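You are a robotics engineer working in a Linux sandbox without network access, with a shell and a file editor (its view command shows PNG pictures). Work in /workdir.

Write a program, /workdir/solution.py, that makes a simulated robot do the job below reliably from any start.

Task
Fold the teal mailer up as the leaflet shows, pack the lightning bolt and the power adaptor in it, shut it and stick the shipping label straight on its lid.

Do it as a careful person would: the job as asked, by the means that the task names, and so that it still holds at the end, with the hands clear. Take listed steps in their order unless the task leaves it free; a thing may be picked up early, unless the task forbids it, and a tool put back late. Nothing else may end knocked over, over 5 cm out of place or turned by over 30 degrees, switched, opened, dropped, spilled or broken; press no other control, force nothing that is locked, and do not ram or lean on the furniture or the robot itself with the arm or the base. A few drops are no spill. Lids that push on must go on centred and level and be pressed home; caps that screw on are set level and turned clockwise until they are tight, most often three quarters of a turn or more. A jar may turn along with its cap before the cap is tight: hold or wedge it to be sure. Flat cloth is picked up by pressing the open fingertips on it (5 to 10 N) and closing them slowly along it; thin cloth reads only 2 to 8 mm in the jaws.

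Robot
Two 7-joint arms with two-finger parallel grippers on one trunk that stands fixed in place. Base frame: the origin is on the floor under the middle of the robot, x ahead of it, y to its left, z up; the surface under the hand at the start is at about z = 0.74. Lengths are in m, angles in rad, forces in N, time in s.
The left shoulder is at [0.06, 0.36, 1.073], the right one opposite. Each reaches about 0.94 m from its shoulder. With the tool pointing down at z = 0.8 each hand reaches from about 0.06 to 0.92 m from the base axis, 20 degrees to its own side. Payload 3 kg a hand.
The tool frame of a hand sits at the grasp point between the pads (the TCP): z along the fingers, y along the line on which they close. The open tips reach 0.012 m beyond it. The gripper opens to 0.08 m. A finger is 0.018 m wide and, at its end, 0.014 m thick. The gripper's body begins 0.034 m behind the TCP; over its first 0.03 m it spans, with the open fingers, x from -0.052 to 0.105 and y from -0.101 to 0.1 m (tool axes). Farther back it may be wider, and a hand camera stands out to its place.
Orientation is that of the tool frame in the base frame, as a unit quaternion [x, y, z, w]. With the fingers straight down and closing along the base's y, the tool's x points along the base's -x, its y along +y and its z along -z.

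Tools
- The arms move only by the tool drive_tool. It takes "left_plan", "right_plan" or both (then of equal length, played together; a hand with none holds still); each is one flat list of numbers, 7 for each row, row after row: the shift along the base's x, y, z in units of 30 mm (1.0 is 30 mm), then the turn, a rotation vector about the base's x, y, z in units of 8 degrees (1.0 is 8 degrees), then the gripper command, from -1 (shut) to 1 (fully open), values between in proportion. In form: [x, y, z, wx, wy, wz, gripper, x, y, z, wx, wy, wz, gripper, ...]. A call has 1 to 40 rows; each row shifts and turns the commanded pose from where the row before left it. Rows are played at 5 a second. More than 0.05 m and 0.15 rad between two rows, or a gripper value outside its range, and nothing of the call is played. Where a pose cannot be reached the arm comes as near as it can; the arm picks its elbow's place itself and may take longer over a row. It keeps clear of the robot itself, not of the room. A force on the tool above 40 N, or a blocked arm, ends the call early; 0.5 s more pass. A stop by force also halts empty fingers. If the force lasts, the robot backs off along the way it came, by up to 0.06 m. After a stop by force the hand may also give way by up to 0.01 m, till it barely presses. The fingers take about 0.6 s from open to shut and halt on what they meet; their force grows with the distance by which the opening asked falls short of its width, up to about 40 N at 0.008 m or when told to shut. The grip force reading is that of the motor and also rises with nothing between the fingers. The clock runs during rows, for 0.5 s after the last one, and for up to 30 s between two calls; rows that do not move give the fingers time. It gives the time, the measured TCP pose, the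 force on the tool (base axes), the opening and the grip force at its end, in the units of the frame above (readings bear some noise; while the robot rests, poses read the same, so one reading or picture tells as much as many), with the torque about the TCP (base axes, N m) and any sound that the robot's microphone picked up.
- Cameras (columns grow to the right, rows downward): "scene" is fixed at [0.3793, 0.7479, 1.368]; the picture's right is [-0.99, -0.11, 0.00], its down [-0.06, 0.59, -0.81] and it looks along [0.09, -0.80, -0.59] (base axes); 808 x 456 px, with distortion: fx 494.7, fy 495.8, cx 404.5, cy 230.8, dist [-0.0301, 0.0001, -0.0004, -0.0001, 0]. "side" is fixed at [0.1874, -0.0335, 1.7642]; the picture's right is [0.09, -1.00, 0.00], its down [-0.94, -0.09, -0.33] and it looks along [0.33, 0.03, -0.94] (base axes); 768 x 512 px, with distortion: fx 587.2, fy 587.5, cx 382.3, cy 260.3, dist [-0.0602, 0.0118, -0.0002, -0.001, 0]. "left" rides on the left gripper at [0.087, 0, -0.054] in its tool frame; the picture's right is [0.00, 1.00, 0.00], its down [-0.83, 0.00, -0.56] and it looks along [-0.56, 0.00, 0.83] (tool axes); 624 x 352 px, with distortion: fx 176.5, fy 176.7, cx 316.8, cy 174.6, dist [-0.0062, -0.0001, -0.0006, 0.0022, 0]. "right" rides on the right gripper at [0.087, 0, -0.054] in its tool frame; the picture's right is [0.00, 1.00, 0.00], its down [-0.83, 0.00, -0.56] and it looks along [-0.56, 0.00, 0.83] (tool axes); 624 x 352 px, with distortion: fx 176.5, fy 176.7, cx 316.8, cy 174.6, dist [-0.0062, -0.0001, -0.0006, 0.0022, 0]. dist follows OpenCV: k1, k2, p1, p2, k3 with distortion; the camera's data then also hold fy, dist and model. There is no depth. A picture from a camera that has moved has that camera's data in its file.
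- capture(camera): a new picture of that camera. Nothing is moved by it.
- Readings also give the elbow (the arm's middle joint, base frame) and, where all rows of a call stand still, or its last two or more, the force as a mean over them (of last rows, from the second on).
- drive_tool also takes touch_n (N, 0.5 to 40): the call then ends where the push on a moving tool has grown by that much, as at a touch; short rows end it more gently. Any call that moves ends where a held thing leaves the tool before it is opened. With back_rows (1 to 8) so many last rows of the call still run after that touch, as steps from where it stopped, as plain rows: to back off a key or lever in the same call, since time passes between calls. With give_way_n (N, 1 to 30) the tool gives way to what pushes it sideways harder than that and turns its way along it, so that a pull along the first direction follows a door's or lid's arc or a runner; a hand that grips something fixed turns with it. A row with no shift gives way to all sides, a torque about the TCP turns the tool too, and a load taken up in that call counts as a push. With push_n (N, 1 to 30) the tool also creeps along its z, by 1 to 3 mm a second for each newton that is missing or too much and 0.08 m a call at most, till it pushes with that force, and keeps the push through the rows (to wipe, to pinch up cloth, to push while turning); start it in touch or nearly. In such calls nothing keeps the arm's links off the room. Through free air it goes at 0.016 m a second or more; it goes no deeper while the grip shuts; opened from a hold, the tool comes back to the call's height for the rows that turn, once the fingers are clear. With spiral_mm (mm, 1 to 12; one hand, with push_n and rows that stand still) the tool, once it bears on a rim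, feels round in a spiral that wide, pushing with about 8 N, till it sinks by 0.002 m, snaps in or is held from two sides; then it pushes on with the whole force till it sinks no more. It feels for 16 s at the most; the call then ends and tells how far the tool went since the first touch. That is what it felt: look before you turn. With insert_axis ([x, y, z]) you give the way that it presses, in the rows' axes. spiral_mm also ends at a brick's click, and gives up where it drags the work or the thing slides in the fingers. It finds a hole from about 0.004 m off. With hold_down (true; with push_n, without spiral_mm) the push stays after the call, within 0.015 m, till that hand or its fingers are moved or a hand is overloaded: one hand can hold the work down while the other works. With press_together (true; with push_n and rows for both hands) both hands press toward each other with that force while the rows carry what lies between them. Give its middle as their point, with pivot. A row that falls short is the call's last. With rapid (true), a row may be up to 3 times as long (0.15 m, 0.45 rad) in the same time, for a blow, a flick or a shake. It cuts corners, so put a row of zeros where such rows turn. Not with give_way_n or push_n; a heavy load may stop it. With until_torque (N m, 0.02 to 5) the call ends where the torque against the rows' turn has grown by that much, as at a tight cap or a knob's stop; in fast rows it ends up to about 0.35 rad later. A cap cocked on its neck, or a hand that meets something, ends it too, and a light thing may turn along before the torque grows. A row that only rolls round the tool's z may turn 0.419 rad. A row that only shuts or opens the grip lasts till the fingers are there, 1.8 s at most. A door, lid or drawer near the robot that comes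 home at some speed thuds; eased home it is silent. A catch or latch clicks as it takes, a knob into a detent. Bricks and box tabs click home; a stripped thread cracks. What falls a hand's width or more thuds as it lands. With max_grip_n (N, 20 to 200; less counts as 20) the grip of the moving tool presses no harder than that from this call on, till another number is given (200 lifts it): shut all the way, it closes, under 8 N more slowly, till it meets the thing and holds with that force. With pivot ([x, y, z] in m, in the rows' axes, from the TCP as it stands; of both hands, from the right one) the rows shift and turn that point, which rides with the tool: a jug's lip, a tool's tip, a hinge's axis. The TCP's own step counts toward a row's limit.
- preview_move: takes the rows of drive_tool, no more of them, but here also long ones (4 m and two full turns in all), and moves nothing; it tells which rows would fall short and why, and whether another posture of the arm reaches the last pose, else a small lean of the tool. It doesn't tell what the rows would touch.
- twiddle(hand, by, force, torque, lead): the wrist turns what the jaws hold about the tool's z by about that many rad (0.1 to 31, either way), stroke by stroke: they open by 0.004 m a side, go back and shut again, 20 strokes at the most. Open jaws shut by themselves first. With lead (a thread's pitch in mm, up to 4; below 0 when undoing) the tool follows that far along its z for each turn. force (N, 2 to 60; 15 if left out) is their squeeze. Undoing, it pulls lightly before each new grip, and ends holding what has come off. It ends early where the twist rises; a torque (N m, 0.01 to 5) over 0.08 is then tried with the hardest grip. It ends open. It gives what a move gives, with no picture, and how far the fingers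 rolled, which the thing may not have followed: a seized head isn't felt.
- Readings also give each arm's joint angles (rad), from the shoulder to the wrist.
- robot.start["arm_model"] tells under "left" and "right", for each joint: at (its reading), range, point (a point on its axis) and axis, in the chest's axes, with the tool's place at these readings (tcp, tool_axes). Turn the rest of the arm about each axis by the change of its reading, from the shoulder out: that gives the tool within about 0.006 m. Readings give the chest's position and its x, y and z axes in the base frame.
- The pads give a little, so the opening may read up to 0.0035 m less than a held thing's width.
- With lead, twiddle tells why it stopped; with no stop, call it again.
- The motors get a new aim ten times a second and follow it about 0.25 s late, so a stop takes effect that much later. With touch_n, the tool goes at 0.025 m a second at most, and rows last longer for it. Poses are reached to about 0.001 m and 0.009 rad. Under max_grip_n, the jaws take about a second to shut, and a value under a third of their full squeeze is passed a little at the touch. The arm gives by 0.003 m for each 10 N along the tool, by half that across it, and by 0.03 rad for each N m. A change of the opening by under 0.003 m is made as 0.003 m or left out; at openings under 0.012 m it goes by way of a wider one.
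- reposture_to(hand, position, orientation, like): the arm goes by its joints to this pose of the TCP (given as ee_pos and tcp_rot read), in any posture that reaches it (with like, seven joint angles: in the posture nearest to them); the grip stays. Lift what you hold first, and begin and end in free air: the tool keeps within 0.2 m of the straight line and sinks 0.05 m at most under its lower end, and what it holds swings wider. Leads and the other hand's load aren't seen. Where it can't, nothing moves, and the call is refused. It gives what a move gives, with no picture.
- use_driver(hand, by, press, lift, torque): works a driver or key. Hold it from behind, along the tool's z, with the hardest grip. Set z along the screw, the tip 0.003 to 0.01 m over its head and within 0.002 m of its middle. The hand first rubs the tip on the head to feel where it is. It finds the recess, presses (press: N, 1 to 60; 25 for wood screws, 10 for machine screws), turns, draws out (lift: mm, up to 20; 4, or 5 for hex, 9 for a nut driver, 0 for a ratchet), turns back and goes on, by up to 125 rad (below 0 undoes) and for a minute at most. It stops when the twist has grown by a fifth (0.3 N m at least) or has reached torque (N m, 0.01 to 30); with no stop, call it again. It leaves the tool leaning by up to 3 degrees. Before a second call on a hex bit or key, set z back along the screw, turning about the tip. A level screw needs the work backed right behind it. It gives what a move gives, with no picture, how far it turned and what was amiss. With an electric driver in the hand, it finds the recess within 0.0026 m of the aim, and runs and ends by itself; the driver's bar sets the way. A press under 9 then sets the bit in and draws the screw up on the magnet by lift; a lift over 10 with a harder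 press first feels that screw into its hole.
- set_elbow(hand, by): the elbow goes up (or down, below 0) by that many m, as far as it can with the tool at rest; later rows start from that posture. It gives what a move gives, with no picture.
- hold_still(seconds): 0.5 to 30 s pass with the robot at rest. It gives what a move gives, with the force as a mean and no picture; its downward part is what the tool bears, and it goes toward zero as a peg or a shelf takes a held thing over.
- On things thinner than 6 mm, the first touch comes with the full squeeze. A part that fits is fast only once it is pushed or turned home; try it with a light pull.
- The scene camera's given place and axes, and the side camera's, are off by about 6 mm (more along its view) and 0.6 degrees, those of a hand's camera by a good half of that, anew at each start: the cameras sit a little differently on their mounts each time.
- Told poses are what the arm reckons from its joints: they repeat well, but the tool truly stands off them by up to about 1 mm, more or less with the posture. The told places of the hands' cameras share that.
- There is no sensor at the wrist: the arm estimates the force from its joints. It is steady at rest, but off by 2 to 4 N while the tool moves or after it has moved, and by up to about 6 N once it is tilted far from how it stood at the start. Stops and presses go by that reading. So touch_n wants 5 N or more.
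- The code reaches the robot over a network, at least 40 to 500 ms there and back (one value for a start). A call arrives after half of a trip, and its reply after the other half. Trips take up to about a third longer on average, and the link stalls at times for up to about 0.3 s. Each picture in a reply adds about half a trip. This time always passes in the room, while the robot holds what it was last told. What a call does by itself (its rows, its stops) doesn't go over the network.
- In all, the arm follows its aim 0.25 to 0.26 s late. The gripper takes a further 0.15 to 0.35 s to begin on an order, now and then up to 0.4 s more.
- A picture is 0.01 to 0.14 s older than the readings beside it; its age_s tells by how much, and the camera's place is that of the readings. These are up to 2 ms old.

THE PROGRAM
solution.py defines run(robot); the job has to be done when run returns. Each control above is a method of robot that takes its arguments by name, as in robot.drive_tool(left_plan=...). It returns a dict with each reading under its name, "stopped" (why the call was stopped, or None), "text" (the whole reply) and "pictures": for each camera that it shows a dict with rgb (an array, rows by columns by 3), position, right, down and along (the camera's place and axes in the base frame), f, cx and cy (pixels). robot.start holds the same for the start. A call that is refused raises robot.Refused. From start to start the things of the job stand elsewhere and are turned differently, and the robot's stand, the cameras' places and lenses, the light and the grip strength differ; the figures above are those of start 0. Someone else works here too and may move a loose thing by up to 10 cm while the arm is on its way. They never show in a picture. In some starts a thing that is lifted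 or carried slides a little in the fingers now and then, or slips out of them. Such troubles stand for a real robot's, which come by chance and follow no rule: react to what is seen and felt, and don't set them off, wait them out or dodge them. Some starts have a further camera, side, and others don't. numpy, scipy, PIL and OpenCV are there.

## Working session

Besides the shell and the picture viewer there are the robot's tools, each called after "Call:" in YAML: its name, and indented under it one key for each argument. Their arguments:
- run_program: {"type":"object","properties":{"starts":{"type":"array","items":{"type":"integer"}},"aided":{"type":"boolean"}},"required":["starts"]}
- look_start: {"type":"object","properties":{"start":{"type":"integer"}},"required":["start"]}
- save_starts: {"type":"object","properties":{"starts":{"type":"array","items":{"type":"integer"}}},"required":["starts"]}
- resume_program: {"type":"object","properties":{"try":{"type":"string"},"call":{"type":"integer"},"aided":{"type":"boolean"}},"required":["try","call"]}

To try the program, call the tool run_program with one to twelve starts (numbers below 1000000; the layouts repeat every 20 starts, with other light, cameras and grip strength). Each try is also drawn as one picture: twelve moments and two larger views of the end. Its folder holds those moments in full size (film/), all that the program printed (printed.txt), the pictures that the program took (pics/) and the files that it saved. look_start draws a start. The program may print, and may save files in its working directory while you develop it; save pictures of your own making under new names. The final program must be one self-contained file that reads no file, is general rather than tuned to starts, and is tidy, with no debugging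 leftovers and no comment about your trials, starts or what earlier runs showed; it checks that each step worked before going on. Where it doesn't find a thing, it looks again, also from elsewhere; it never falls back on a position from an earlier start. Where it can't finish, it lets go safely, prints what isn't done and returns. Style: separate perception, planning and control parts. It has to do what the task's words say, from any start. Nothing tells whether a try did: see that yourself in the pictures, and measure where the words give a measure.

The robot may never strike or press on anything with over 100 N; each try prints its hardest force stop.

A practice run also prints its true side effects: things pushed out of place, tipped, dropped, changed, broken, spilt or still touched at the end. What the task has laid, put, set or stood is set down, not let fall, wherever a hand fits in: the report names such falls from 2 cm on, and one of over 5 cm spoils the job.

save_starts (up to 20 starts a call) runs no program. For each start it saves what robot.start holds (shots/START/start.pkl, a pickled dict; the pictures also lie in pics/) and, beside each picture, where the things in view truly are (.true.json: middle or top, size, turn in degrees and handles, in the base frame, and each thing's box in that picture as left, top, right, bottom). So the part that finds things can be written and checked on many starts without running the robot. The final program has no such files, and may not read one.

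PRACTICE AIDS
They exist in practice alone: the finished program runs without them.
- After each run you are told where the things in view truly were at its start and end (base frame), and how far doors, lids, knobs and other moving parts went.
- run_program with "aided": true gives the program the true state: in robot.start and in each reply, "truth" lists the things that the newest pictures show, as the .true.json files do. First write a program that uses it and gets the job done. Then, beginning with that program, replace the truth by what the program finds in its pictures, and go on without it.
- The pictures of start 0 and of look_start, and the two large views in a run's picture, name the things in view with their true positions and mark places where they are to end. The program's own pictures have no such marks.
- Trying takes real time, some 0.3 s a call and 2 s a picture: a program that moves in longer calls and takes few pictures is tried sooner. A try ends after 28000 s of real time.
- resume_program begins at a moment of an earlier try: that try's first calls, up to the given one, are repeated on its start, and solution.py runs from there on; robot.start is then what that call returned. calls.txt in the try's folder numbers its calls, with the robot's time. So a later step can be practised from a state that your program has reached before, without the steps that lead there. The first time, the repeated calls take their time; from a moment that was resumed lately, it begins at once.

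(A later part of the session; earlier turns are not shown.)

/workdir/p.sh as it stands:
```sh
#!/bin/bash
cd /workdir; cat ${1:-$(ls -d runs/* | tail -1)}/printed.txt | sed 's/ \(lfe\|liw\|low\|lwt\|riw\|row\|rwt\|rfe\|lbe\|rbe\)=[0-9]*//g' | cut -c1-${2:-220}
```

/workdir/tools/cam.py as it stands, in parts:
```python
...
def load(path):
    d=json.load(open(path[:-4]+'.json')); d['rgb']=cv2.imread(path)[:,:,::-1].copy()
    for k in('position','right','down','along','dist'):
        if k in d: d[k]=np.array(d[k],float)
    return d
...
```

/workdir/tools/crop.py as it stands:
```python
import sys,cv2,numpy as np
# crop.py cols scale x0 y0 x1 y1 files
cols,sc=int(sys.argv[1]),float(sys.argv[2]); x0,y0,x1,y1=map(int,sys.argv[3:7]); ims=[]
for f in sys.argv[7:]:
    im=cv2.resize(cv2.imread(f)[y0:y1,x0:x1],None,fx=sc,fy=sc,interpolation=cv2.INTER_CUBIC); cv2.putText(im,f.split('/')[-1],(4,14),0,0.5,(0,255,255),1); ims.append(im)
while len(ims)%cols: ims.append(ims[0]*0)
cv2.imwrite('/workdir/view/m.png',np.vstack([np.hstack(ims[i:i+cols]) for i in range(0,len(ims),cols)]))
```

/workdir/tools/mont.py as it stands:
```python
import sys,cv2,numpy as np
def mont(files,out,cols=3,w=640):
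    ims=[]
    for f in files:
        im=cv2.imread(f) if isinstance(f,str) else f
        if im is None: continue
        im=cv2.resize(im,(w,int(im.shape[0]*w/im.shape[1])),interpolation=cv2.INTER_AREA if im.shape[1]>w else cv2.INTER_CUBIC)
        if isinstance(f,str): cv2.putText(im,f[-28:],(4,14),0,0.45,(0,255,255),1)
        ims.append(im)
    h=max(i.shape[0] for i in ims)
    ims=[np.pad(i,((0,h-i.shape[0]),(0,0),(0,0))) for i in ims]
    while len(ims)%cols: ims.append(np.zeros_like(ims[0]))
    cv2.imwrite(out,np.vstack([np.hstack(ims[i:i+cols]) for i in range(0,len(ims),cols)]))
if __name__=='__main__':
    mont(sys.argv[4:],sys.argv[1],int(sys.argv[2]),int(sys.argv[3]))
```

Call:
resume_program:
  try: "063_start16"
  call: 265
  aided: true

```text
start 16: the program ran to its end; ended at 780 s after 28 calls; force stops 0; side effects: none; picture: runs/065_start16/film.png
truly, at the start (base frame, m): teal mailer middle [0.423, 0.002, 0.741], turned -82.0 degrees; lightning bolt middle [0.537, 0.267, 0.748], turned -145.0 degrees; teal mailer inside top [0.427, 0.002, 0.743], turned -82.0 degrees; power adaptor middle [0.549, 0.404, 0.751], turned 160.0 degrees; shipping label middle [0.602, -0.355, 0.815], turned -65.0 degrees; label feeder middle [0.637, -0.339, 0.777], turned -65.0 degrees; teal mailer left lid wing middle [0.582, 0.13, 0.741], turned to 0.0 degrees (shut 90.0, open 0.0); teal mailer right back ear middle [0.525, -0.1, 0.741], turned to 0.0 degrees (shut 90.0, open 0.0); teal mailer right inner wall middle [0.45, -0.191, 0.741], turned to 0.0 degrees (shut 90.0, open 0.0); teal mailer right wall top middle [0.445, -0.157, 0.741], turned to 0.0 degrees (shut 90.0, open 0.0); teal mailer left back ear middle [0.493, 0.127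, 0.741], turned to 0.0 degrees (shut 90.0, open 0.0); teal mailer right lid wing middle [0.611, -0.079, 0.741], turned to 0.0 degrees (shut 90.0, open 0.0); teal mailer right outer wall middle [0.44, -0.122, 0.741], turned to -0.0 degrees (shut 90.0, open 0.0); teal mailer left inner wall middle [0.397, 0.194, 0.741], turned to 0.0 degrees (shut 90.0, open 0.0); pink neon reel middle [0.875, 0.38, 0.758], turned 12.0 degrees; teal mailer left wall top middle [0.401, 0.16, 0.741], turned to 0.0 degrees (shut 90.0, open 0.0)
truly, at the end (base frame, m): teal mailer middle [0.397, 0.007, 0.741], turned -94.0 degrees; shipping label middle [0.403, -0.016, 0.804], turned -94.0 degrees; teal mailer lid middle [0.398, 0.007, 0.802], turned to 91.2 degrees (shut 90.0, open 0.0); teal mailer tuck flap middle [0.344, 0.011, 0.772], turned to 88.4 degrees (shut 90.0, open 0.0); teal mailer front wall middle [0.341, 0.011, 0.773], turned to 89.3 degrees (shut 90.0, open 0.0); teal mailer left wall top middle [0.404, 0.097, 0.805], turned to 86.3 degrees (shut 90.0, open 0.0); teal mailer right wall top middle [0.391, -0.083, 0.805], turned to 89.1 degrees (shut 90.0, open 0.0); teal mailer right lid wing middle [0.393, -0.073, 0.779], turned to 92.8 degrees (shut 90.0, open 0.0); teal mailer left outer wall middle [0.404, 0.101, 0.773], turned to 89.6 degrees (shut 90.0, open 0.0); teal mailer right front ear middle [0.359, -0.08, 0.772], turned to 89.5 degrees (shut 90.0, open 0.0); teal mailer left inner wall middle [0.404, 0.093, 0.774], turned to 93.0 degrees (shut 90.0, open 0.0); teal mailer right inner wall middle [0.391, -0.079, 0.774], turned to 90.2 degrees (shut 90.0, open 0.0); teal mailer right outer wall middle [0.391, -0.086, 0.773], turned to 89.6 degrees (shut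 90.0, open 0.0); teal mailer back wall middle [0.453, 0.003, 0.773], turned to 91.0 degrees (shut 90.0, open 0.0); label feeder middle [0.637, -0.339, 0.777], turned -65.0 degrees; mailer leaflet middle [0.862, 0.035, 0.873], turned -84.0 degrees
truly, parts that move: teal mailer left lid wing turns from 90 (shut) to 0 (open) degrees: 0 at the start, 0 to 0 on the way, 0 at the end; teal mailer right back ear turns from 90 (shut) to 0 (open) degrees: 0 at the start, 0 to 0 on the way, 0 at the end; teal mailer right inner wall turns from 90 (shut) to 0 (open) degrees: 0 at the start, 0 to 90.2 on the way, 90.2 at the end; teal mailer right wall top turns from 90 (shut) to 0 (open) degrees: 0 at the start, 0 to 89.2 on the way, 89.1 at the end; teal mailer left back ear turns from 90 (shut) to 0 (open) degrees: 0 at the start, 0 to 0 on the way, 0 at the end; teal mailer right lid wing turns from 90 (shut) to 0 (open) degrees: 0 at the start, 0 to 92.8 on the way, 92.8 at the end; teal mailer right outer wall turns from 90 (shut) to 0 (open) degrees: -0 at the start, -0 to 89.6 on the way, 89.6 at the end; teal mailer left inner wall turns from 90 (shut) to 0 (open) degrees: 0 at the start, 0 to 93 on the way, 93 at the end
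 -74.] -89/0 bw=91 fw=89 liw=93 low=90 lwt=86 l=91 rlw=93 row=90 rwt=89 tf=88
    label [ 0.2 26.4 84. ] -65.0 46 [ 53. 116.]
754 above: r[  0.2 -17.5  70.9] w0.3 F[ 0.4 -0.4  1.8] J[-0.5  1.   1.4  2.6 -2.1  1.4  0.7] box[-23.  -1. -65.] -89/0 bw=91 fw=89 liw=93 low=90 lwt=86 l=91 rlw=93 row=90 rwt=89 tf=88
    label [ 0.3 17.6 35.9] -89.0 46 [ 4.9 67.9]
756 54: r[  0.4 -18.   62.6] w0.3 F[0.8 0.8 2.2] J[-0.5  1.   1.4  2.6 -2.2  1.4  0.7] box[-23.  -1. -65.] -89/0 bw=91 fw=89 liw=93 low=90 lwt=86 l=91 riw=90 rlw=93 row=90 rwt=89 tf=88
    label [ 0.4 19.6 29.9] -89.0 42 [-0.1 59.9]
759 48: r[  0.  -22.   56.3] w0.3 F[1.1 0.4 1.9] J[-0.5  1.   1.4  2.6 -2.2  1.4  0.7] box[-23.  -1. -65.] -89/0 bw=91 fw=89 liw=93 low=90 lwt=86 l=91 riw=90 rlw=93 row=90 rwt=89 tf=88
    label [ 0.3 17.6 25.9] -89.0 36 [-1.1 52.9]
762 36: r[  0.4 -29.2  44.4] w0.3 F[1.5 2.2 2.2] J[-0.5  1.   1.4  2.6 -2.2  1.5  0.7] box[-23.  -1. -65.] -89/0 bw=91 fw=89 liw=93 low=90 lwt=86 l=91 riw=90 rlw=93 row=90 rwt=89 tf=88
    label [ 1.3 13.6 20.9] -89.0 26 [-0.1 41.9]
765 24: r[ -0.3 -33.   33. ] w0.3 F[ 3.1 -0.8  2.5] J[-0.4  1.   1.3  2.6 -2.2  1.5  0.7] box[-23.  -1. -65.] -89/0 bw=91 fw=89 liw=93 low=90 lwt=86 l=91 riw=90 rlw=93 row=90 rwt=89 tf=88
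    label [ 0.2 11.6 14.9] -89.0 17 [-0.1 29.9]
768 17: r[ -0.4 -35.4  25.1] w0.3 F[1.5 0.5 1.1] J[-0.4  1.   1.3  2.6 -2.2  1.5  0.8] box[-23.  -1. -65.] -89/0 bw=91 fw=89 liw=93 low=90 lwt=86 l=91 riw=90 rlw=93 row=90 rwt=89 tf=88
    label [ 0.2  9.6 10.9] -89.0 4 [-0.1 21.9]
770 (-24, 21): r[  0.4 -33.5  29.7] w10.1 F[-1.1 -1.5  1.2] J[-0.4  1.   1.3  2.6 -2.2  1.5  0.7] box[-22.  -1. -65.] -89/0 bw=91 fw=89 liw=93 low=90 lwt=86 l=91 riw=90 rlw=93 row=90 rwt=89 tf=88
    label [ 0.2  8.6 10.9] -89.0 10 [-0.1 22.9]
773 (-34, 21): r[ -0.5 -43.6  29. ] w10.1 F[-1.2  3.   2.7] J[-0.4  1.   1.3  2.6 -2.2  1.5  0.8] box[-22.  -9. -65.] -90/0 bw=91 fw=89 liw=93 low=90 lwt=86 l=91 riw=90 rlw=93 row=90 rwt=89 tf=88
    label [ 1.  -0.4 10.9] -90.0 18 [-0.1 22.9]
776 (-44, 21): r[ -0.3 -53.3  29.6] w10.1 F[0.8 3.6 1.7] J[-0.4  1.   1.3  2.6 -2.2  1.5  0.8] box[-21. -18. -65.] -92/0 bw=91 fw=89 liw=93 low=90 lwt=86 l=91 riw=90 rlw=93 row=90 rwt=89 tf=88
    label [ 1.9 -9.4 10.9] -92.0 12 [-0.1 22.9]
780 (-64, 25): r[ -1.4 -73.3  33.7] w10.1 F[ 1.2 -0.2  0.6] J[-0.4  1.   1.3  2.6 -2.1  1.5  0.8] box[-20. -30. -65.] -94/0 bw=91 fw=89 liw=93 low=90 lwt=86 l=91 riw=90 rlw=93 row=90 rwt=89 tf=88
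    label [  3.6 -24.5  -2.1] -94.0 2 [-4.1 -0.1]
```

```bash
cd /workdir; ./p.sh "" 140; python3 tools/crop.py 4 2 200 80 420 240 $(ls runs/065*/pics/*left.png)
```

```text
735 flown: r[  0.5 -79.4 137.8] w0.0 F[0.3 1.4 1.8] J[-1.7  0.7  1.4  2.4 -2.7 -0.   0.1] box[-406.   -5.  -74.] -89/0 bw=91 fw=89 l=91 rlw=
0.3
740 pinched: r[ -0.6 -33.6  20.6] w0.3 F[2.5 4.2 8.7] J[-1.5  1.2  1.1  2.3 -2.6  0.3 -0.4] box[-406.   -5.  -74.] -89/0 bw=91 fw=89 l=91 rl
    label [ 0.1 12.1  9. ] -65.0 0 [ 0. 18.]
746 peeled: r[ -0.5  -9.6 118.6] w0.3 F[ 1.3 -0.6  0.2] J[-1.5  0.9  1.3  2.3 -2.3  0.1 -0.4] box[-406.   -5.  -74.] -89/0 bw=91 fw=89 l=91 
    label [ 0.2 26.4 84. ] -65.0 46 [ 53. 116.]
754 above: r[  0.2 -17.5  70.9] w0.3 F[ 0.4 -0.4  1.8] J[-0.5  1.   1.4  2.6 -2.1  1.4  0.7] box[-23.  -1. -65.] -89/0 bw=91 fw=89 l=91 rlw=
    label [ 0.3 17.6 35.9] -89.0 46 [ 4.9 67.9]
756 54: r[  0.4 -18.   62.6] w0.3 F[0.8 0.8 2.2] J[-0.5  1.   1.4  2.6 -2.2  1.4  0.7] box[-23.  -1. -65.] -89/0 bw=91 fw=89 l=91 rlw=93 tf=
    label [ 0.4 19.6 29.9] -89.0 42 [-0.1 59.9]
759 48: r[  0.  -22.   56.3] w0.3 F[1.1 0.4 1.9] J[-0.5  1.   1.4  2.6 -2.2  1.4  0.7] box[-23.  -1. -65.] -89/0 bw=91 fw=89 l=91 rlw=93 tf=
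    label [ 0.3 17.6 25.9] -89.0 36 [-1.1 52.9]
762 36: r[  0.4 -29.2  44.4] w0.3 F[1.5 2.2 2.2] J[-0.5  1.   1.4  2.6 -2.2  1.5  0.7] box[-23.  -1. -65.] -89/0 bw=91 fw=89 l=91 rlw=93 tf=
    label [ 1.3 13.6 20.9] -89.0 26 [-0.1 41.9]
765 24: r[ -0.3 -33.   33. ] w0.3 F[ 3.1 -0.8  2.5] J[-0.4  1.   1.3  2.6 -2.2  1.5  0.7] box[-23.  -1. -65.] -89/0 bw=91 fw=89 l=91 rlw=93 
    label [ 0.2 11.6 14.9] -89.0 17 [-0.1 29.9]
768 17: r[ -0.4 -35.4  25.1] w0.3 F[1.5 0.5 1.1] J[-0.4  1.   1.3  2.6 -2.2  1.5  0.8] box[-23.  -1. -65.] -89/0 bw=91 fw=89 l=91 rlw=93 tf=
    label [ 0.2  9.6 10.9] -89.0 4 [-0.1 21.9]
770 (-24, 21): r[  0.4 -33.5  29.7] w10.1 F[-1.1 -1.5  1.2] J[-0.4  1.   1.3  2.6 -2.2  1.5  0.7] box[-22.  -1. -65.] -89/0 bw=91 fw=89 l=91
    label [ 0.2  8.6 10.9] -89.0 10 [-0.1 22.9]
773 (-34, 21): r[ -0.5 -43.6  29. ] w10.1 F[-1.2  3.   2.7] J[-0.4  1.   1.3  2.6 -2.2  1.5  0.8] box[-22.  -9. -65.] -90/0 bw=91 fw=89 l=91
    label [ 1.  -0.4 10.9] -90.0 18 [-0.1 22.9]
776 (-44, 21): r[ -0.3 -53.3  29.6] w10.1 F[0.8 3.6 1.7] J[-0.4  1.   1.3  2.6 -2.2  1.5  0.8] box[-21. -18. -65.] -92/0 bw=91 fw=89 l=91 rl
    label [ 1.9 -9.4 10.9] -92.0 12 [-0.1 22.9]
780 (-64, 25): r[ -1.4 -73.3  33.7] w10.1 F[ 1.2 -0.2  0.6] J[-0.4  1.   1.3  2.6 -2.1  1.5  0.8] box[-20. -30. -65.] -94/0 bw=91 fw=89 l=91
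    label [  3.6 -24.5  -2.1] -94.0 2 [-4.1 -0.1]
```

View /workdir/view/m.png

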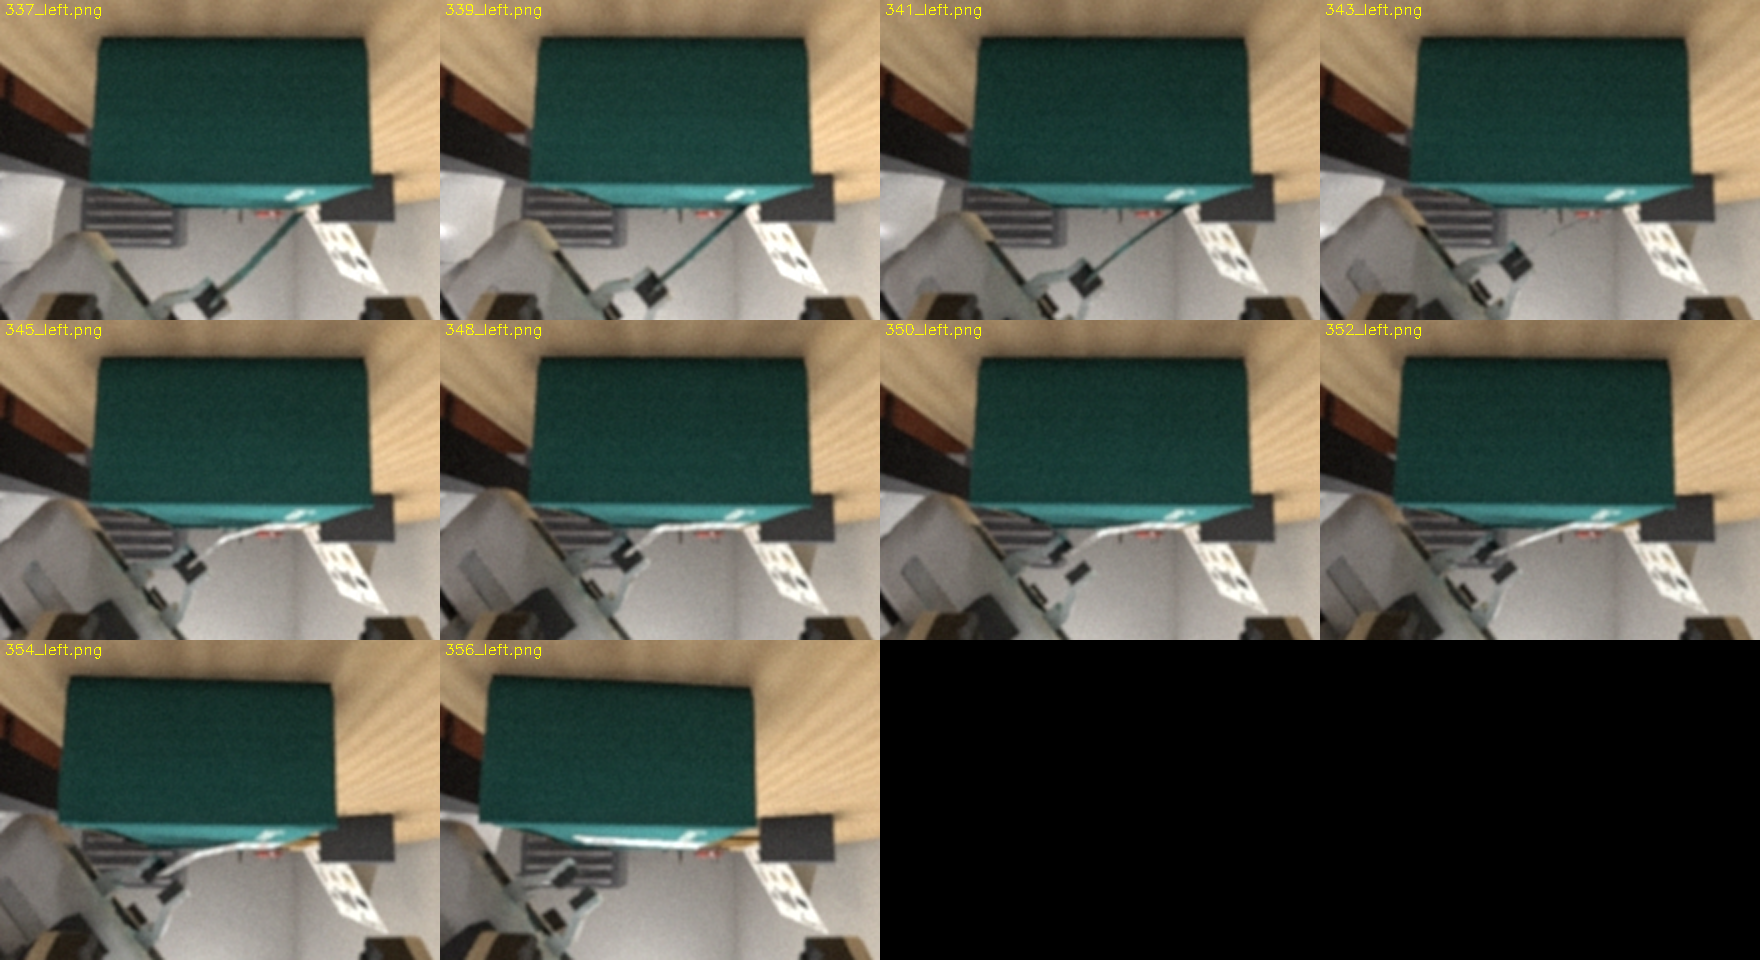

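```bash
cd /workdir; python3 tools/mont.py view/m.png 4 480 $(for s in $(seq 0 19); do ls shots/$s/pics/*scene.png | head -1; done)
```

```text
(no output)
```

View /workdir/view/m.png

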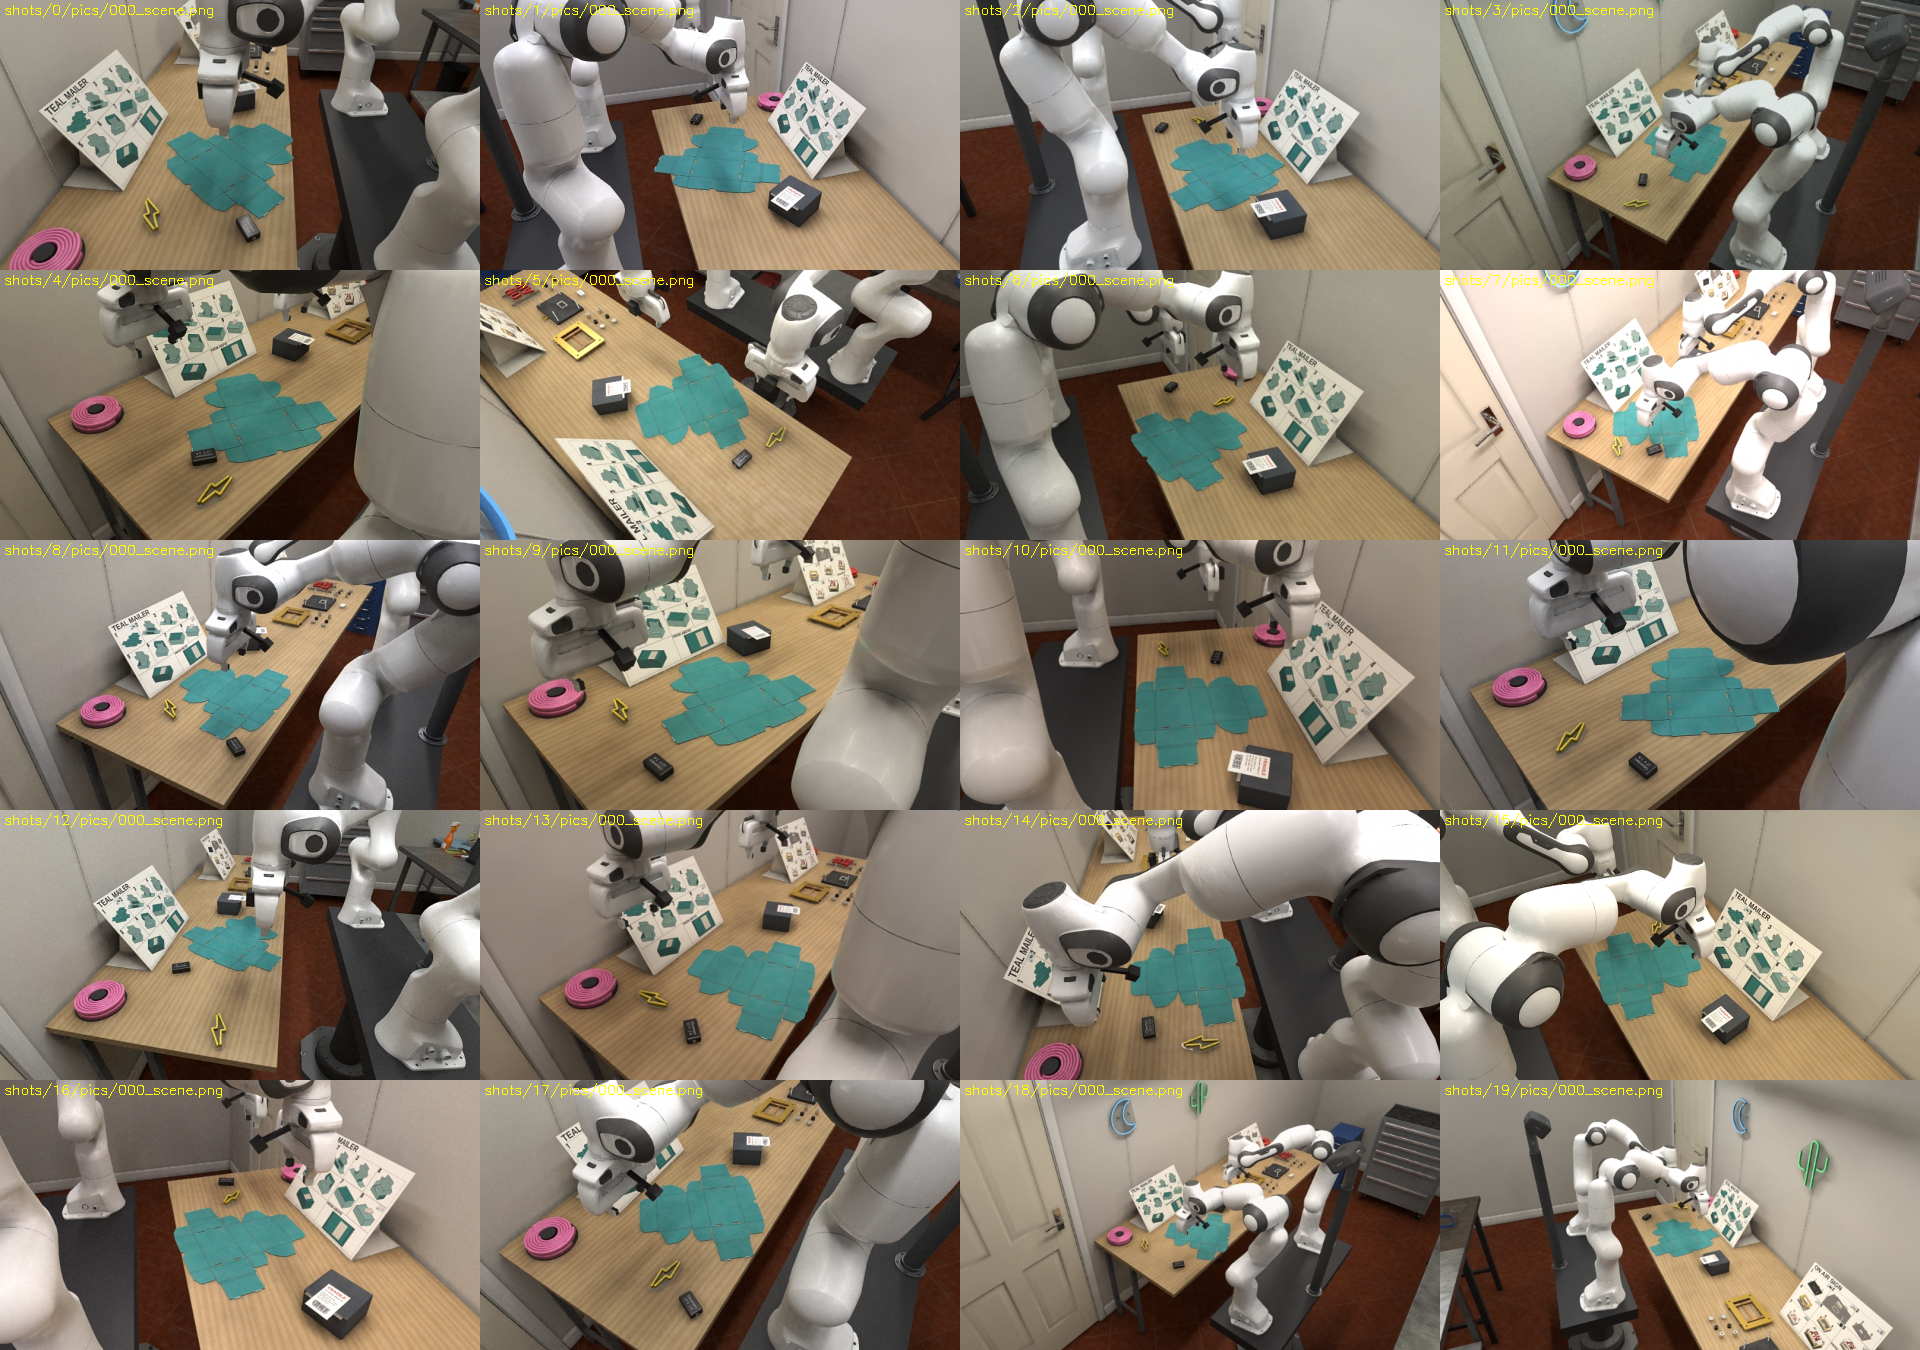

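```bash
cd /workdir; cat tools/cam.py; python3 - <<'E'
import json,glob,pickle
import numpy as np
for s in range(20):
    th={}
    for f in glob.glob(f'shots/{s}/pics/*.true.json'):
        for t in json.load(open(f))['things']: th[t['name']]=t
    d=pickle.load(open(f'shots/{s}/start.pkl','rb'))
    sh={'teal mailer':'M','lightning bolt':'bolt','power adaptor':'ad','label feeder':'fd','mailer leaflet':'lf','pink neon reel':'reel'}
    o=[f"{sh.get(n,n)}({t['centre'][0]*1000:.0f},{t['centre'][1]*1000:.0f},{t['yaw']:.0f})" for n,t in sorted(th.items()) if not n.startswith('teal mailer ') and n!='shipping label']
    print(s,'side' in d['pictures'],np.round(np.array(d['left_ee_pos'])*1000),np.round(np.array(d['right_ee_pos'])*1000),round(th['teal mailer']['centre'][2]*1000),d['chest position'][2],' '.join(o))
print(d['pictures']['left'].keys())
E
```

```text
import json,cv2,numpy as np
def load(path):
    d=json.load(open(path[:-4]+'.json')); d['rgb']=cv2.imread(path)[:,:,::-1].copy()
    for k in('position','right','down','along','dist'):
        if k in d: d[k]=np.array(d[k],float)
    return d
def project(c,P):
    d=np.asarray(P,float)-c['position']; z=d@c['along']; x=d@c['right']/z; y=d@c['down']/z
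    k1,k2,p1,p2,k3=c.get('dist',np.zeros(5)); r=x*x+y*y; g=1+k1*r+k2*r*r+k3*r**3
    u=x*g+2*p1*x*y+p2*(r+2*x*x); v=y*g+p1*(r+2*y*y)+2*p2*x*y
    return np.stack([c['f']*u+c['cx'],c.get('fy',c['f'])*v+c['cy']],-1),z
def ortho(c,origin,ex,ey,xr,yr,res):
    xs=np.arange(xr[0],xr[1],res); ys=np.arange(yr[1],yr[0],-res)
    X,Y=np.meshgrid(xs,ys); P=np.array(origin)+X[...,None]*np.array(ex)+Y[...,None]*np.array(ey)
    uv,z=project(c,P); uv[z<=0]=-1e4
    return cv2.remap(c['rgb'],uv[...,0].astype(np.float32),uv[...,1].astype(np.float32),cv2.INTER_CUBIC)
0 True [ 472.  249. 1047.] [ 498. -155.  981.] 741 1.0731 fd(518,-324,-65) bolt(680,281,112) ad(425,298,123) M(535,75,140)
1 True [ 470.  392. 1059.] [ 482.  -54. 1022.] 741 1.0732 fd(641,-234,-61) bolt(658,397,82) ad(483,386,-124) M(474,33,-25)
2 True [ 607.  226. 1032.] [ 439. -282.  988.] 741 1.073 fd(546,-395,-90) bolt(503,276,108) ad(320,276,-129) M(487,-149,17)
3 True [ 465.  259. 1002.] [ 546. -180. 1004.] 741 1.073 bolt(563,415,-150) ad(621,285,-62) M(500,-37,-86)
4 True [ 644.  246. 1061.] [ 621. -260.  990.] 741 1.073 fd(727,-420,-84) bolt(448,271,-100) ad(548,219,58) M(519,4,-118)
5 True [ 519.  233. 1000.] [ 562. -250. 1017.] 741 1.0732 fd(794,-282,-127) bolt(521,299,-13) ad(666,254,-8) M(540,-7,-116)
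6 True [537. 225. 984.] [ 589. -160. 1082.] 741 1.0729 fd(681,-279,-94) bolt(744,174,7) ad(574,371,39) M(457,-13,-78)
7 True [ 457.  371. 1002.] [ 520.  -29. 1019.] 741 1.073 bolt(641,442,-56) ad(487,374,-126) M(513,171,-54)
8 True [ 392.  332. 1056.] [ 639. -174. 1016.] 741 1.073 fd(661,-274,-60) bolt(675,304,-46) ad(378,355,-34) M(462,110,-95)
9 True [508. 442. 997.] [ 549. -142. 1053.] 741 1.0731 fd(689,-201,-104) bolt(694,335,-28) ad(455,388,0) M(474,78,-106)
10 True [483. 310. 993.] [ 582. -111. 1047.] 741 1.0731 fd(512,-311,-114) bolt(310,346,-87) lf(776,-63,-89) ad(510,253,-113) M(324,5,-91)
11 True [ 599.  298. 1081.] [ 626. -157. 1003.] 741 1.0731 fd(641,-379,-77) bolt(692,363,-76) ad(497,277,5) M(566,16,-128)
12 True [ 472.  284. 1038.] [ 502. -143. 1003.] 741 1.0731 bolt(575,421,95) ad(778,179,23) M(636,-5,157)
13 True [ 580.  242. 1038.] [ 560. -276. 1063.] 741 1.073 fd(492,-381,-69) bolt(588,245,178) reel(775,330,12) ad(417,265,141) M(335,-46,-76)
14 True [ 634.  208. 1008.] [ 465. -241. 1024.] 741 1.073 fd(576,-353,-114) bolt(399,246,169) reel(825,280,12) ad(559,179,-84) M(344,-38,-87)
15 True [ 558.  267. 1024.] [ 624. -170. 1084.] 741 1.0728 fd(713,-280,-84) bolt(760,286,38) ad(825,162,58) M(540,119,-104)
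16 True [ 622.  292. 1040.] [ 566. -209. 1081.] 741 1.0732 fd(637,-339,-65) bolt(537,267,-145) reel(875,380,12) ad(549,404,160) M(423,2,-82)
17 True [523. 386. 996.] [ 611. -116. 1056.] 741 1.0732 fd(497,-224,-62) bolt(438,399,-108) ad(325,440,154) M(439,71,-49)
18 True [ 457.  287. 1038.] [ 533. -207. 1071.] 741 1.0731 fd(692,-285,-76) bolt(799,331,-48) ad(525,327,-128) M(549,-8,-61)
19 True [606. 274. 977.] [ 594. -202. 1032.] 741 1.073 fd(646,-345,-90) bolt(719,385,137) ad(450,338,-143) M(592,-34,7)
dict_keys(['position', 'right', 'down', 'along', 'f', 'cx', 'cy', 'fy', 'dist', 'model', 'age_s', 'rgb'])
```

```bash
cd /workdir; ls runs/035_start16 runs/035_start16/* | head -30; for r in 035 036 037 038; do echo == $r; ./p.sh runs/${r}_start16 190 | head -24; done
```

```text
runs/035_start16/calls.txt
runs/035_start16/film.png
runs/035_start16/log.pkl
runs/035_start16/printed.txt
runs/035_start16/solution.py

runs/035_start16:
calls.txt
film
film.png
log.pkl
pics
printed.txt
solution.py

runs/035_start16/film:
00_151s.png
01_161s.png
02_174s.png
03_185s.png
04_196s.png
05_220s.png
06_232s.png
07_247s.png
08_260s.png
09_261s.png
10_272s.png
11_273s.png

runs/035_start16/pics:
== 035
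2.9
231 pinch: r[ 62.  -61.2  53.9] w2.9 F[ 0.1 -0.3  2.6] J[-0.9  1.1  1.1  2.6 -2.   0.5  0.2] box[0. 0. 2.] -90/0 bw=82 fw=85
241 50: l[-168.8   51.1   37.4] w79.8 F[-0.3  1.4  0.9] box[-1. -1.  2.] -89/0 fw=85
244 100: l[-139.4    9.8   47.3] w79.8 F[-5.9  3.5  0. ] box[4. 2. 2.] -91/0 fw=85 llw=11
246 150: l[-106.8   18.6   45.2] w80.0 F[ 1.1 -2.2 -0.5] box[0. 1. 2.] -90/0 bw=70 fw=85 llw=20
248 160: l[-104.1   24.6   45.7] w79.8 F[-0.7 -1.4 -1.8] box[0. 0. 2.] -90/0 bw=66 fw=85 llw=20
253 dwell: l[-104.1   24.6   45.7] w79.8 F[-0.9 -1.2 -2.1] box[0. 0. 2.] -90/0 bw=66 fw=85 llw=20
260 start: l[-118.7 -126.6   49.7] w80.0 F[0.7 0.7 0.8] box[-1.  0.  2.] -89/0 bw=67 fw=85
269 dwell: l[-65.5 -75.8  49.9] w80.0 F[-1.   1.7 -0.7] box[-1. -1.  2.] -89/0 bw=68 fw=85
272 ears: l[-132.9  -76.4  119.9] w80.0 F[ 1.1 -0.7 -0.7] box[-1. -1.  2.] -89/0 bw=68 fw=85
== 036
245 dwell: l[-66.  -75.7  51.2] w80.0 F[-1.1  1.   0.7] box[-0. -1.  2.] -89/0 bw=78 fw=85
252 30: l[-173.    67.    48.1] w79.8 F[0.  2.2 0.9] box[-1. -1.  2.] -89/1 fw=86
255 70: l[-162.    19.7   41.6] w79.8 F[-0.5  2.3  1.7] box[-1. -1.  2.] -89/0 fw=86
257 100: l[-137.8    5.4   41.9] w79.8 F[-0.3  1.1 -0.8] box[-0. -1.  2.] -89/0 fw=85
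260 150: l[-104.8   28.2   46.7] w80.0 F[1.2 0.8 0.7] box[16. 13.  4.] -102/1 fw=86
265 dwell: l[-104.7   28.4   46.9] w80.0 F[1.3 1.8 1.1] box[15. 12.  4.] -102/1 fw=87
268 ears: l[-188.3   16.3   80.6] w80.0 F[ 0.5  0.9 -0.1] box[0. 0. 2.] -89/0 fw=85
275 nudge: l[-39.5  61.9 216.8] w0.0 F[ 0.1  0.5 -0.2] box[-0. -1.  2.] -89/0 bw=82 fw=85 l=15
279 nudged: l[-249.3   59.1  262. ] w0.0 F[ 0.7 -0.   0.5] box[-0. -1.  2.] -89/0 bw=81 fw=85 l=15
284 under: l[-203.5    4.    52.7] w0.0 F[0.8 1.4 2.9] r[ 79.4 -61.7  62. ] w2.9 F[-0.2 -0.9  5. ] box[13. -0. 18.] -90/7 bw=81 fw=85-3
288 down: l[-203.8    4.1   52.9] w0.0 F[0.5 1.  1.9] r[ 62.2 -61.4  55.9] w2.9 F[ 3.  -0.1  3.7] box[ 2. -0.  3.] -90/1 fw=85
291 A1: l[-177.8   12.1   94. ] w0.0 F[0.1 1.2 0.9] r[ 62.  -61.2  55.6] w2.6 F[0.6 1.1 2.3] box[ 1. -0.  3.] -89/1 fw=85
295 A2: l[-114.5    4.3  102.7] w0.0 F[0.5 1.9 1.4] r[ 62.1 -61.4  55.4] w2.6 F[ 2.9 -1.3  2.9] box[ 1. -0.  3.] -89/1 fw=85 l=15
298 (161, 62, 30, 60): l[-140.4    7.9   88.6] w59.8 F[1.  2.1 1.3] r[ 62.2 -61.6  55.3] w2.6 F[ 0.6 -1.   0.6] box[ 1. -0.  2.] -89/1 fw=85
301 (142, 48, 35, 60): l[-124.3    7.8   75.5] w59.8 F[0.9 2.2 1.7] r[ 62.1 -61.6  55.2] w2.9 F[ 3.  -2.3  1.1] box[ 1. -0.  2.] -89/1 fw=85
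304 (133, 38, 35, 60): l[-114.9    7.2   65.7] w59.8 F[0.1 1.9 3.6] r[ 62.1 -61.6  55.1] w2.9 F[ 2.  -1.9  0.6] box[ 1. -0.  2.] -89/1 bw=80 fw=85
307 (112, 48, 26, 48): l[-96.    7.3  70.3] w46.8 F[1.1 1.3 1.6] r[ 62.2 -61.7  55.1] w2.9 F[-0.2  0.1  1.5] box[ 1. -1.  2.] -89/1 bw=79 fw=85 l=15
310 (94, 50, 16, 46): l[-74.8   7.5  68.9] w46.8 F[-0.6  1.   1.9] r[ 62.1 -61.6  55.1] w2.9 F[0.2 0.5 1. ] box[ 1. -1.  2.] -89/1 bw=78 fw=85 l=15
313 (94, 32, 12, 40): l[-77.2   7.6  48. ] w40.8 F[0.1 0.3 2. ] r[ 62.1 -61.6  55. ] w2.9 F[0.1 0.4 0.9] box[ 1. -1.  2.] -89/1 bw=78 fw=85 l=15
315 (94, 27, 8, 26): l[-82.6   7.8  41.5] w26.0 F[1.9 1.3 0.9] r[ 62.1 -61.6  55. ] w2.9 F[0.3 0.5 0. ] box[ 1. -1.  2.] -89/1 bw=78 fw=85 l=15
318 (94.5, 27, 4, 16): l[-87.1   7.7  39.8] w15.9 F[1.  0.4 0.4] r[ 62.1 -61.7  55. ] w2.9 F[ 0.2  0.7 -0.3] box[ 1. -1.  2.] -89/1 bw=78 fw=85
320 (95, 27, 0, 10): l[-89.7   7.6  39.7] w9.9 F[0.4 0.8 0.6] r[ 62.1 -61.6  54.9] w2.9 F[ 0.   0.6 -0.2] box[ 1. -1.  2.] -89/0 bw=78 fw=85
0.0  angles: [2.857, -0.555, -2.367, 2.457, -0.967, 0.457, 1.337] | right_joint angles: [-0.881, 1.138, 1.108, 2.599, -1.96, 0.522, 0.232] | left joints allow a turn about the tool's z of: [
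323 shut: l[-89.7   7.5  39.6] w0.0 F[0.4 0.8 0.6] r[ 62.1 -61.6  54.9] w2.9 F[ 0.1  0.5 -0.3] box[ 1. -1.  2.] -89/0 bw=78 fw=85
== 037
245 dwell: l[-66.1 -75.9  50.5] w80.0 F[-0.7  1.2  0.4] box[-0. -1.  2.] -89/0 bw=78 fw=85
252 30: l[-172.7   67.2   46.8] w79.8 F[0.2 2.1 1.1] box[-1. -1.  3.] -89/1 fw=86
255 70: l[-161.8   19.9   40.5] w79.8 F[-0.4  2.2  1.6] box[-1. -1.  2.] -89/0 fw=85
257 100: l[-139.    13.1   38.9] w79.8 F[-1.   0.7 -2.2] box[0. 0. 2.] -89/0 fw=85
260 150: l[-110.9   31.6   44.7] w79.8 F[-0.  -0.3  0.4] box[1. 1. 2.] -90/0 bw=54 fw=85
265 dwell: l[-111.    31.7   44.6] w79.8 F[0.4 0.3 0.3] box[0. 1. 2.] -90/0 bw=54 fw=85
269 ears: l[-90.3  36.1  57.5] w40.3 F[ 0.8  0.5 -0.1] box[0. 0. 2.] -89/0 bw=62 fw=85 l=3
2.6
274 pulled: l[-90.   16.7  45.4] w2.6 F[ 0.9 -0.2 -1.4] box[0. 0. 2.] -89/0 bw=84 fw=85 l=3
279 free: l[-209.9   25.1  122.3] w0.0 F[0.8 0.4 0.7] box[0. 0. 2.] -89/0 bw=82 fw=85
285 (8, 0): r[ 68.4 -61.9  60.5] w2.9 F[-5.1 -0.   6.7] box[ 2. -1. 15.] -89/6 bw=80 fw=85 l=3
{'left inner wall': array([-191.,   -3.,   36.])}
287 (17, 0): r[ 78.4 -62.2  62.9] w2.9 F[-2.4 -0.5  7.8] box[11. -0. 20.] -90/8 bw=80 fw=85 l=3
{'left inner wall': array([-181.,    2.,   47.])}
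290 (0, 0): r[ 62.4 -62.   55.6] w2.6 F[ 4.2 -1.   4.9] box[ 2. -0.  3.] -90/1 bw=79 fw=85 l=4
{}
293 (0, 20): r[ 62.  -62.   73.7] w2.9 F[ 2.1 -0.3 -1.2] box[ 2. -1. 12.] -90/8 bw=78 fw=77 l=4
{'left inner wall': array([-192.,    0.,   10.])}
295 (0, 40): r[ 62.3 -61.7  94.4] w2.6 F[ 0.8 -0.1 -1. ] box[ 3. -3. 23.] -90/19 bw=77 fw=66 l=4
{'left inner wall': array([-191.,   -2.,   20.])}
297 (8, 40): r[ 69.8 -61.6  98.6] w2.6 F[ 0.8 -2.  -0.2] box[ 1. -4. 35.] -90/20 bw=75 fw=66
{'left inner wall': array([-192.,   -3.,   57.])}
300 (16, 40): r[ 77.9 -61.8 101.4] w2.6 F[-0.6 -0.9 -1.3] box[ 2. -2. 55.] -90/19 bw=75 fw=73
{'left inner wall': array([-185.,   -1.,  105.])}
== 038
286 under: l[-204.2    5.2   53.3] w0.0 F[0.5 1.  1.5] box[ 7. -1. 42.] -89/16 bw=81 fw=85
289 down: l[-204.5    5.2   53.2] w0.0 F[-0.4  1.2  1.2] box[ 1. -0.  2.] -90/0 fw=85
292 A1: l[-178.2   13.8   94.7] w0.0 F[-2.6  1.5  2. ] box[1. 1. 2.] -90/0 fw=85
297 A2: l[-115.4    5.6  103.3] w0.0 F[0.  1.2 2.1] box[ 1. -0.  2.] -90/0 fw=85 l=3
300 (161, 62, 30, 60): l[-140.9    8.8   88.7] w60.3 F[0.  1.2 2.5] box[ 1. -0.  2.] -90/0 fw=85
303 (142, 48, 35, 60): l[-125.5    9.5   77. ] w60.3 F[-2.7  1.4  4.5] box[ 1. -0.  2.] -90/0 fw=85
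306 (133, 38, 35, 60): l[-115.1    9.    67.5] w60.6 F[-0.2  1.9  7.4] box[ 1. -0.  2.] -90/0 bw=79 fw=85
308 (112, 48, 26, 48): l[-96.7   9.2  71.9] w47.8 F[-2.8  1.4  4. ] box[ 2. -0.  2.] -90/0 bw=80 fw=85
311 (94, 50, 16, 46): l[-75.7   8.9  69.8] w45.0 F[-1.2  1.2  3.5] box[ 1. -0.  2.] -90/0 bw=80 fw=85 l=3
315 (94, 32, 12, 40): l[-77.3   9.1  49.2] w39.0 F[-1.1 -0.4  1.5] box[ 1. -0.  2.] -90/0 bw=81 fw=85 l=3
317 (94, 27, 8, 26): l[-83.2   9.7  43.6] w24.4 F[0.4 1.8 3. ] box[ 1. -0.  2.] -90/0 bw=81 fw=85
320 (94.5, 27, 4, 16): l[-88.1   9.   41.3] w14.8 F[0.2 0.4 1.1] box[0. 0. 2.] -90/0 bw=81 fw=85
TROUBLE a move was stopped: stopped in row 2 (left hand): the held thing left the tool; the commanded pose is now the measured one
left_joint angles: [2.852, -0.553, -2.363, 2.456, -0.967, 0.459, 1.335] | right_joint angles: [-0.878, 1.14, 1.11, 2.597, -1.96, 0.527, 0.237] | left joints allow a turn about the tool's z o
322 trouble: l[-90.1   8.6  40.9] w9.4 F[-0.1 -0.1 -0.2] r[ 61.6 -61.3  54.6] w2.9 F[ 0.1 -2.4 -0.1] box[0. 0. 2.] -89/0 bw=82 fw=85
```

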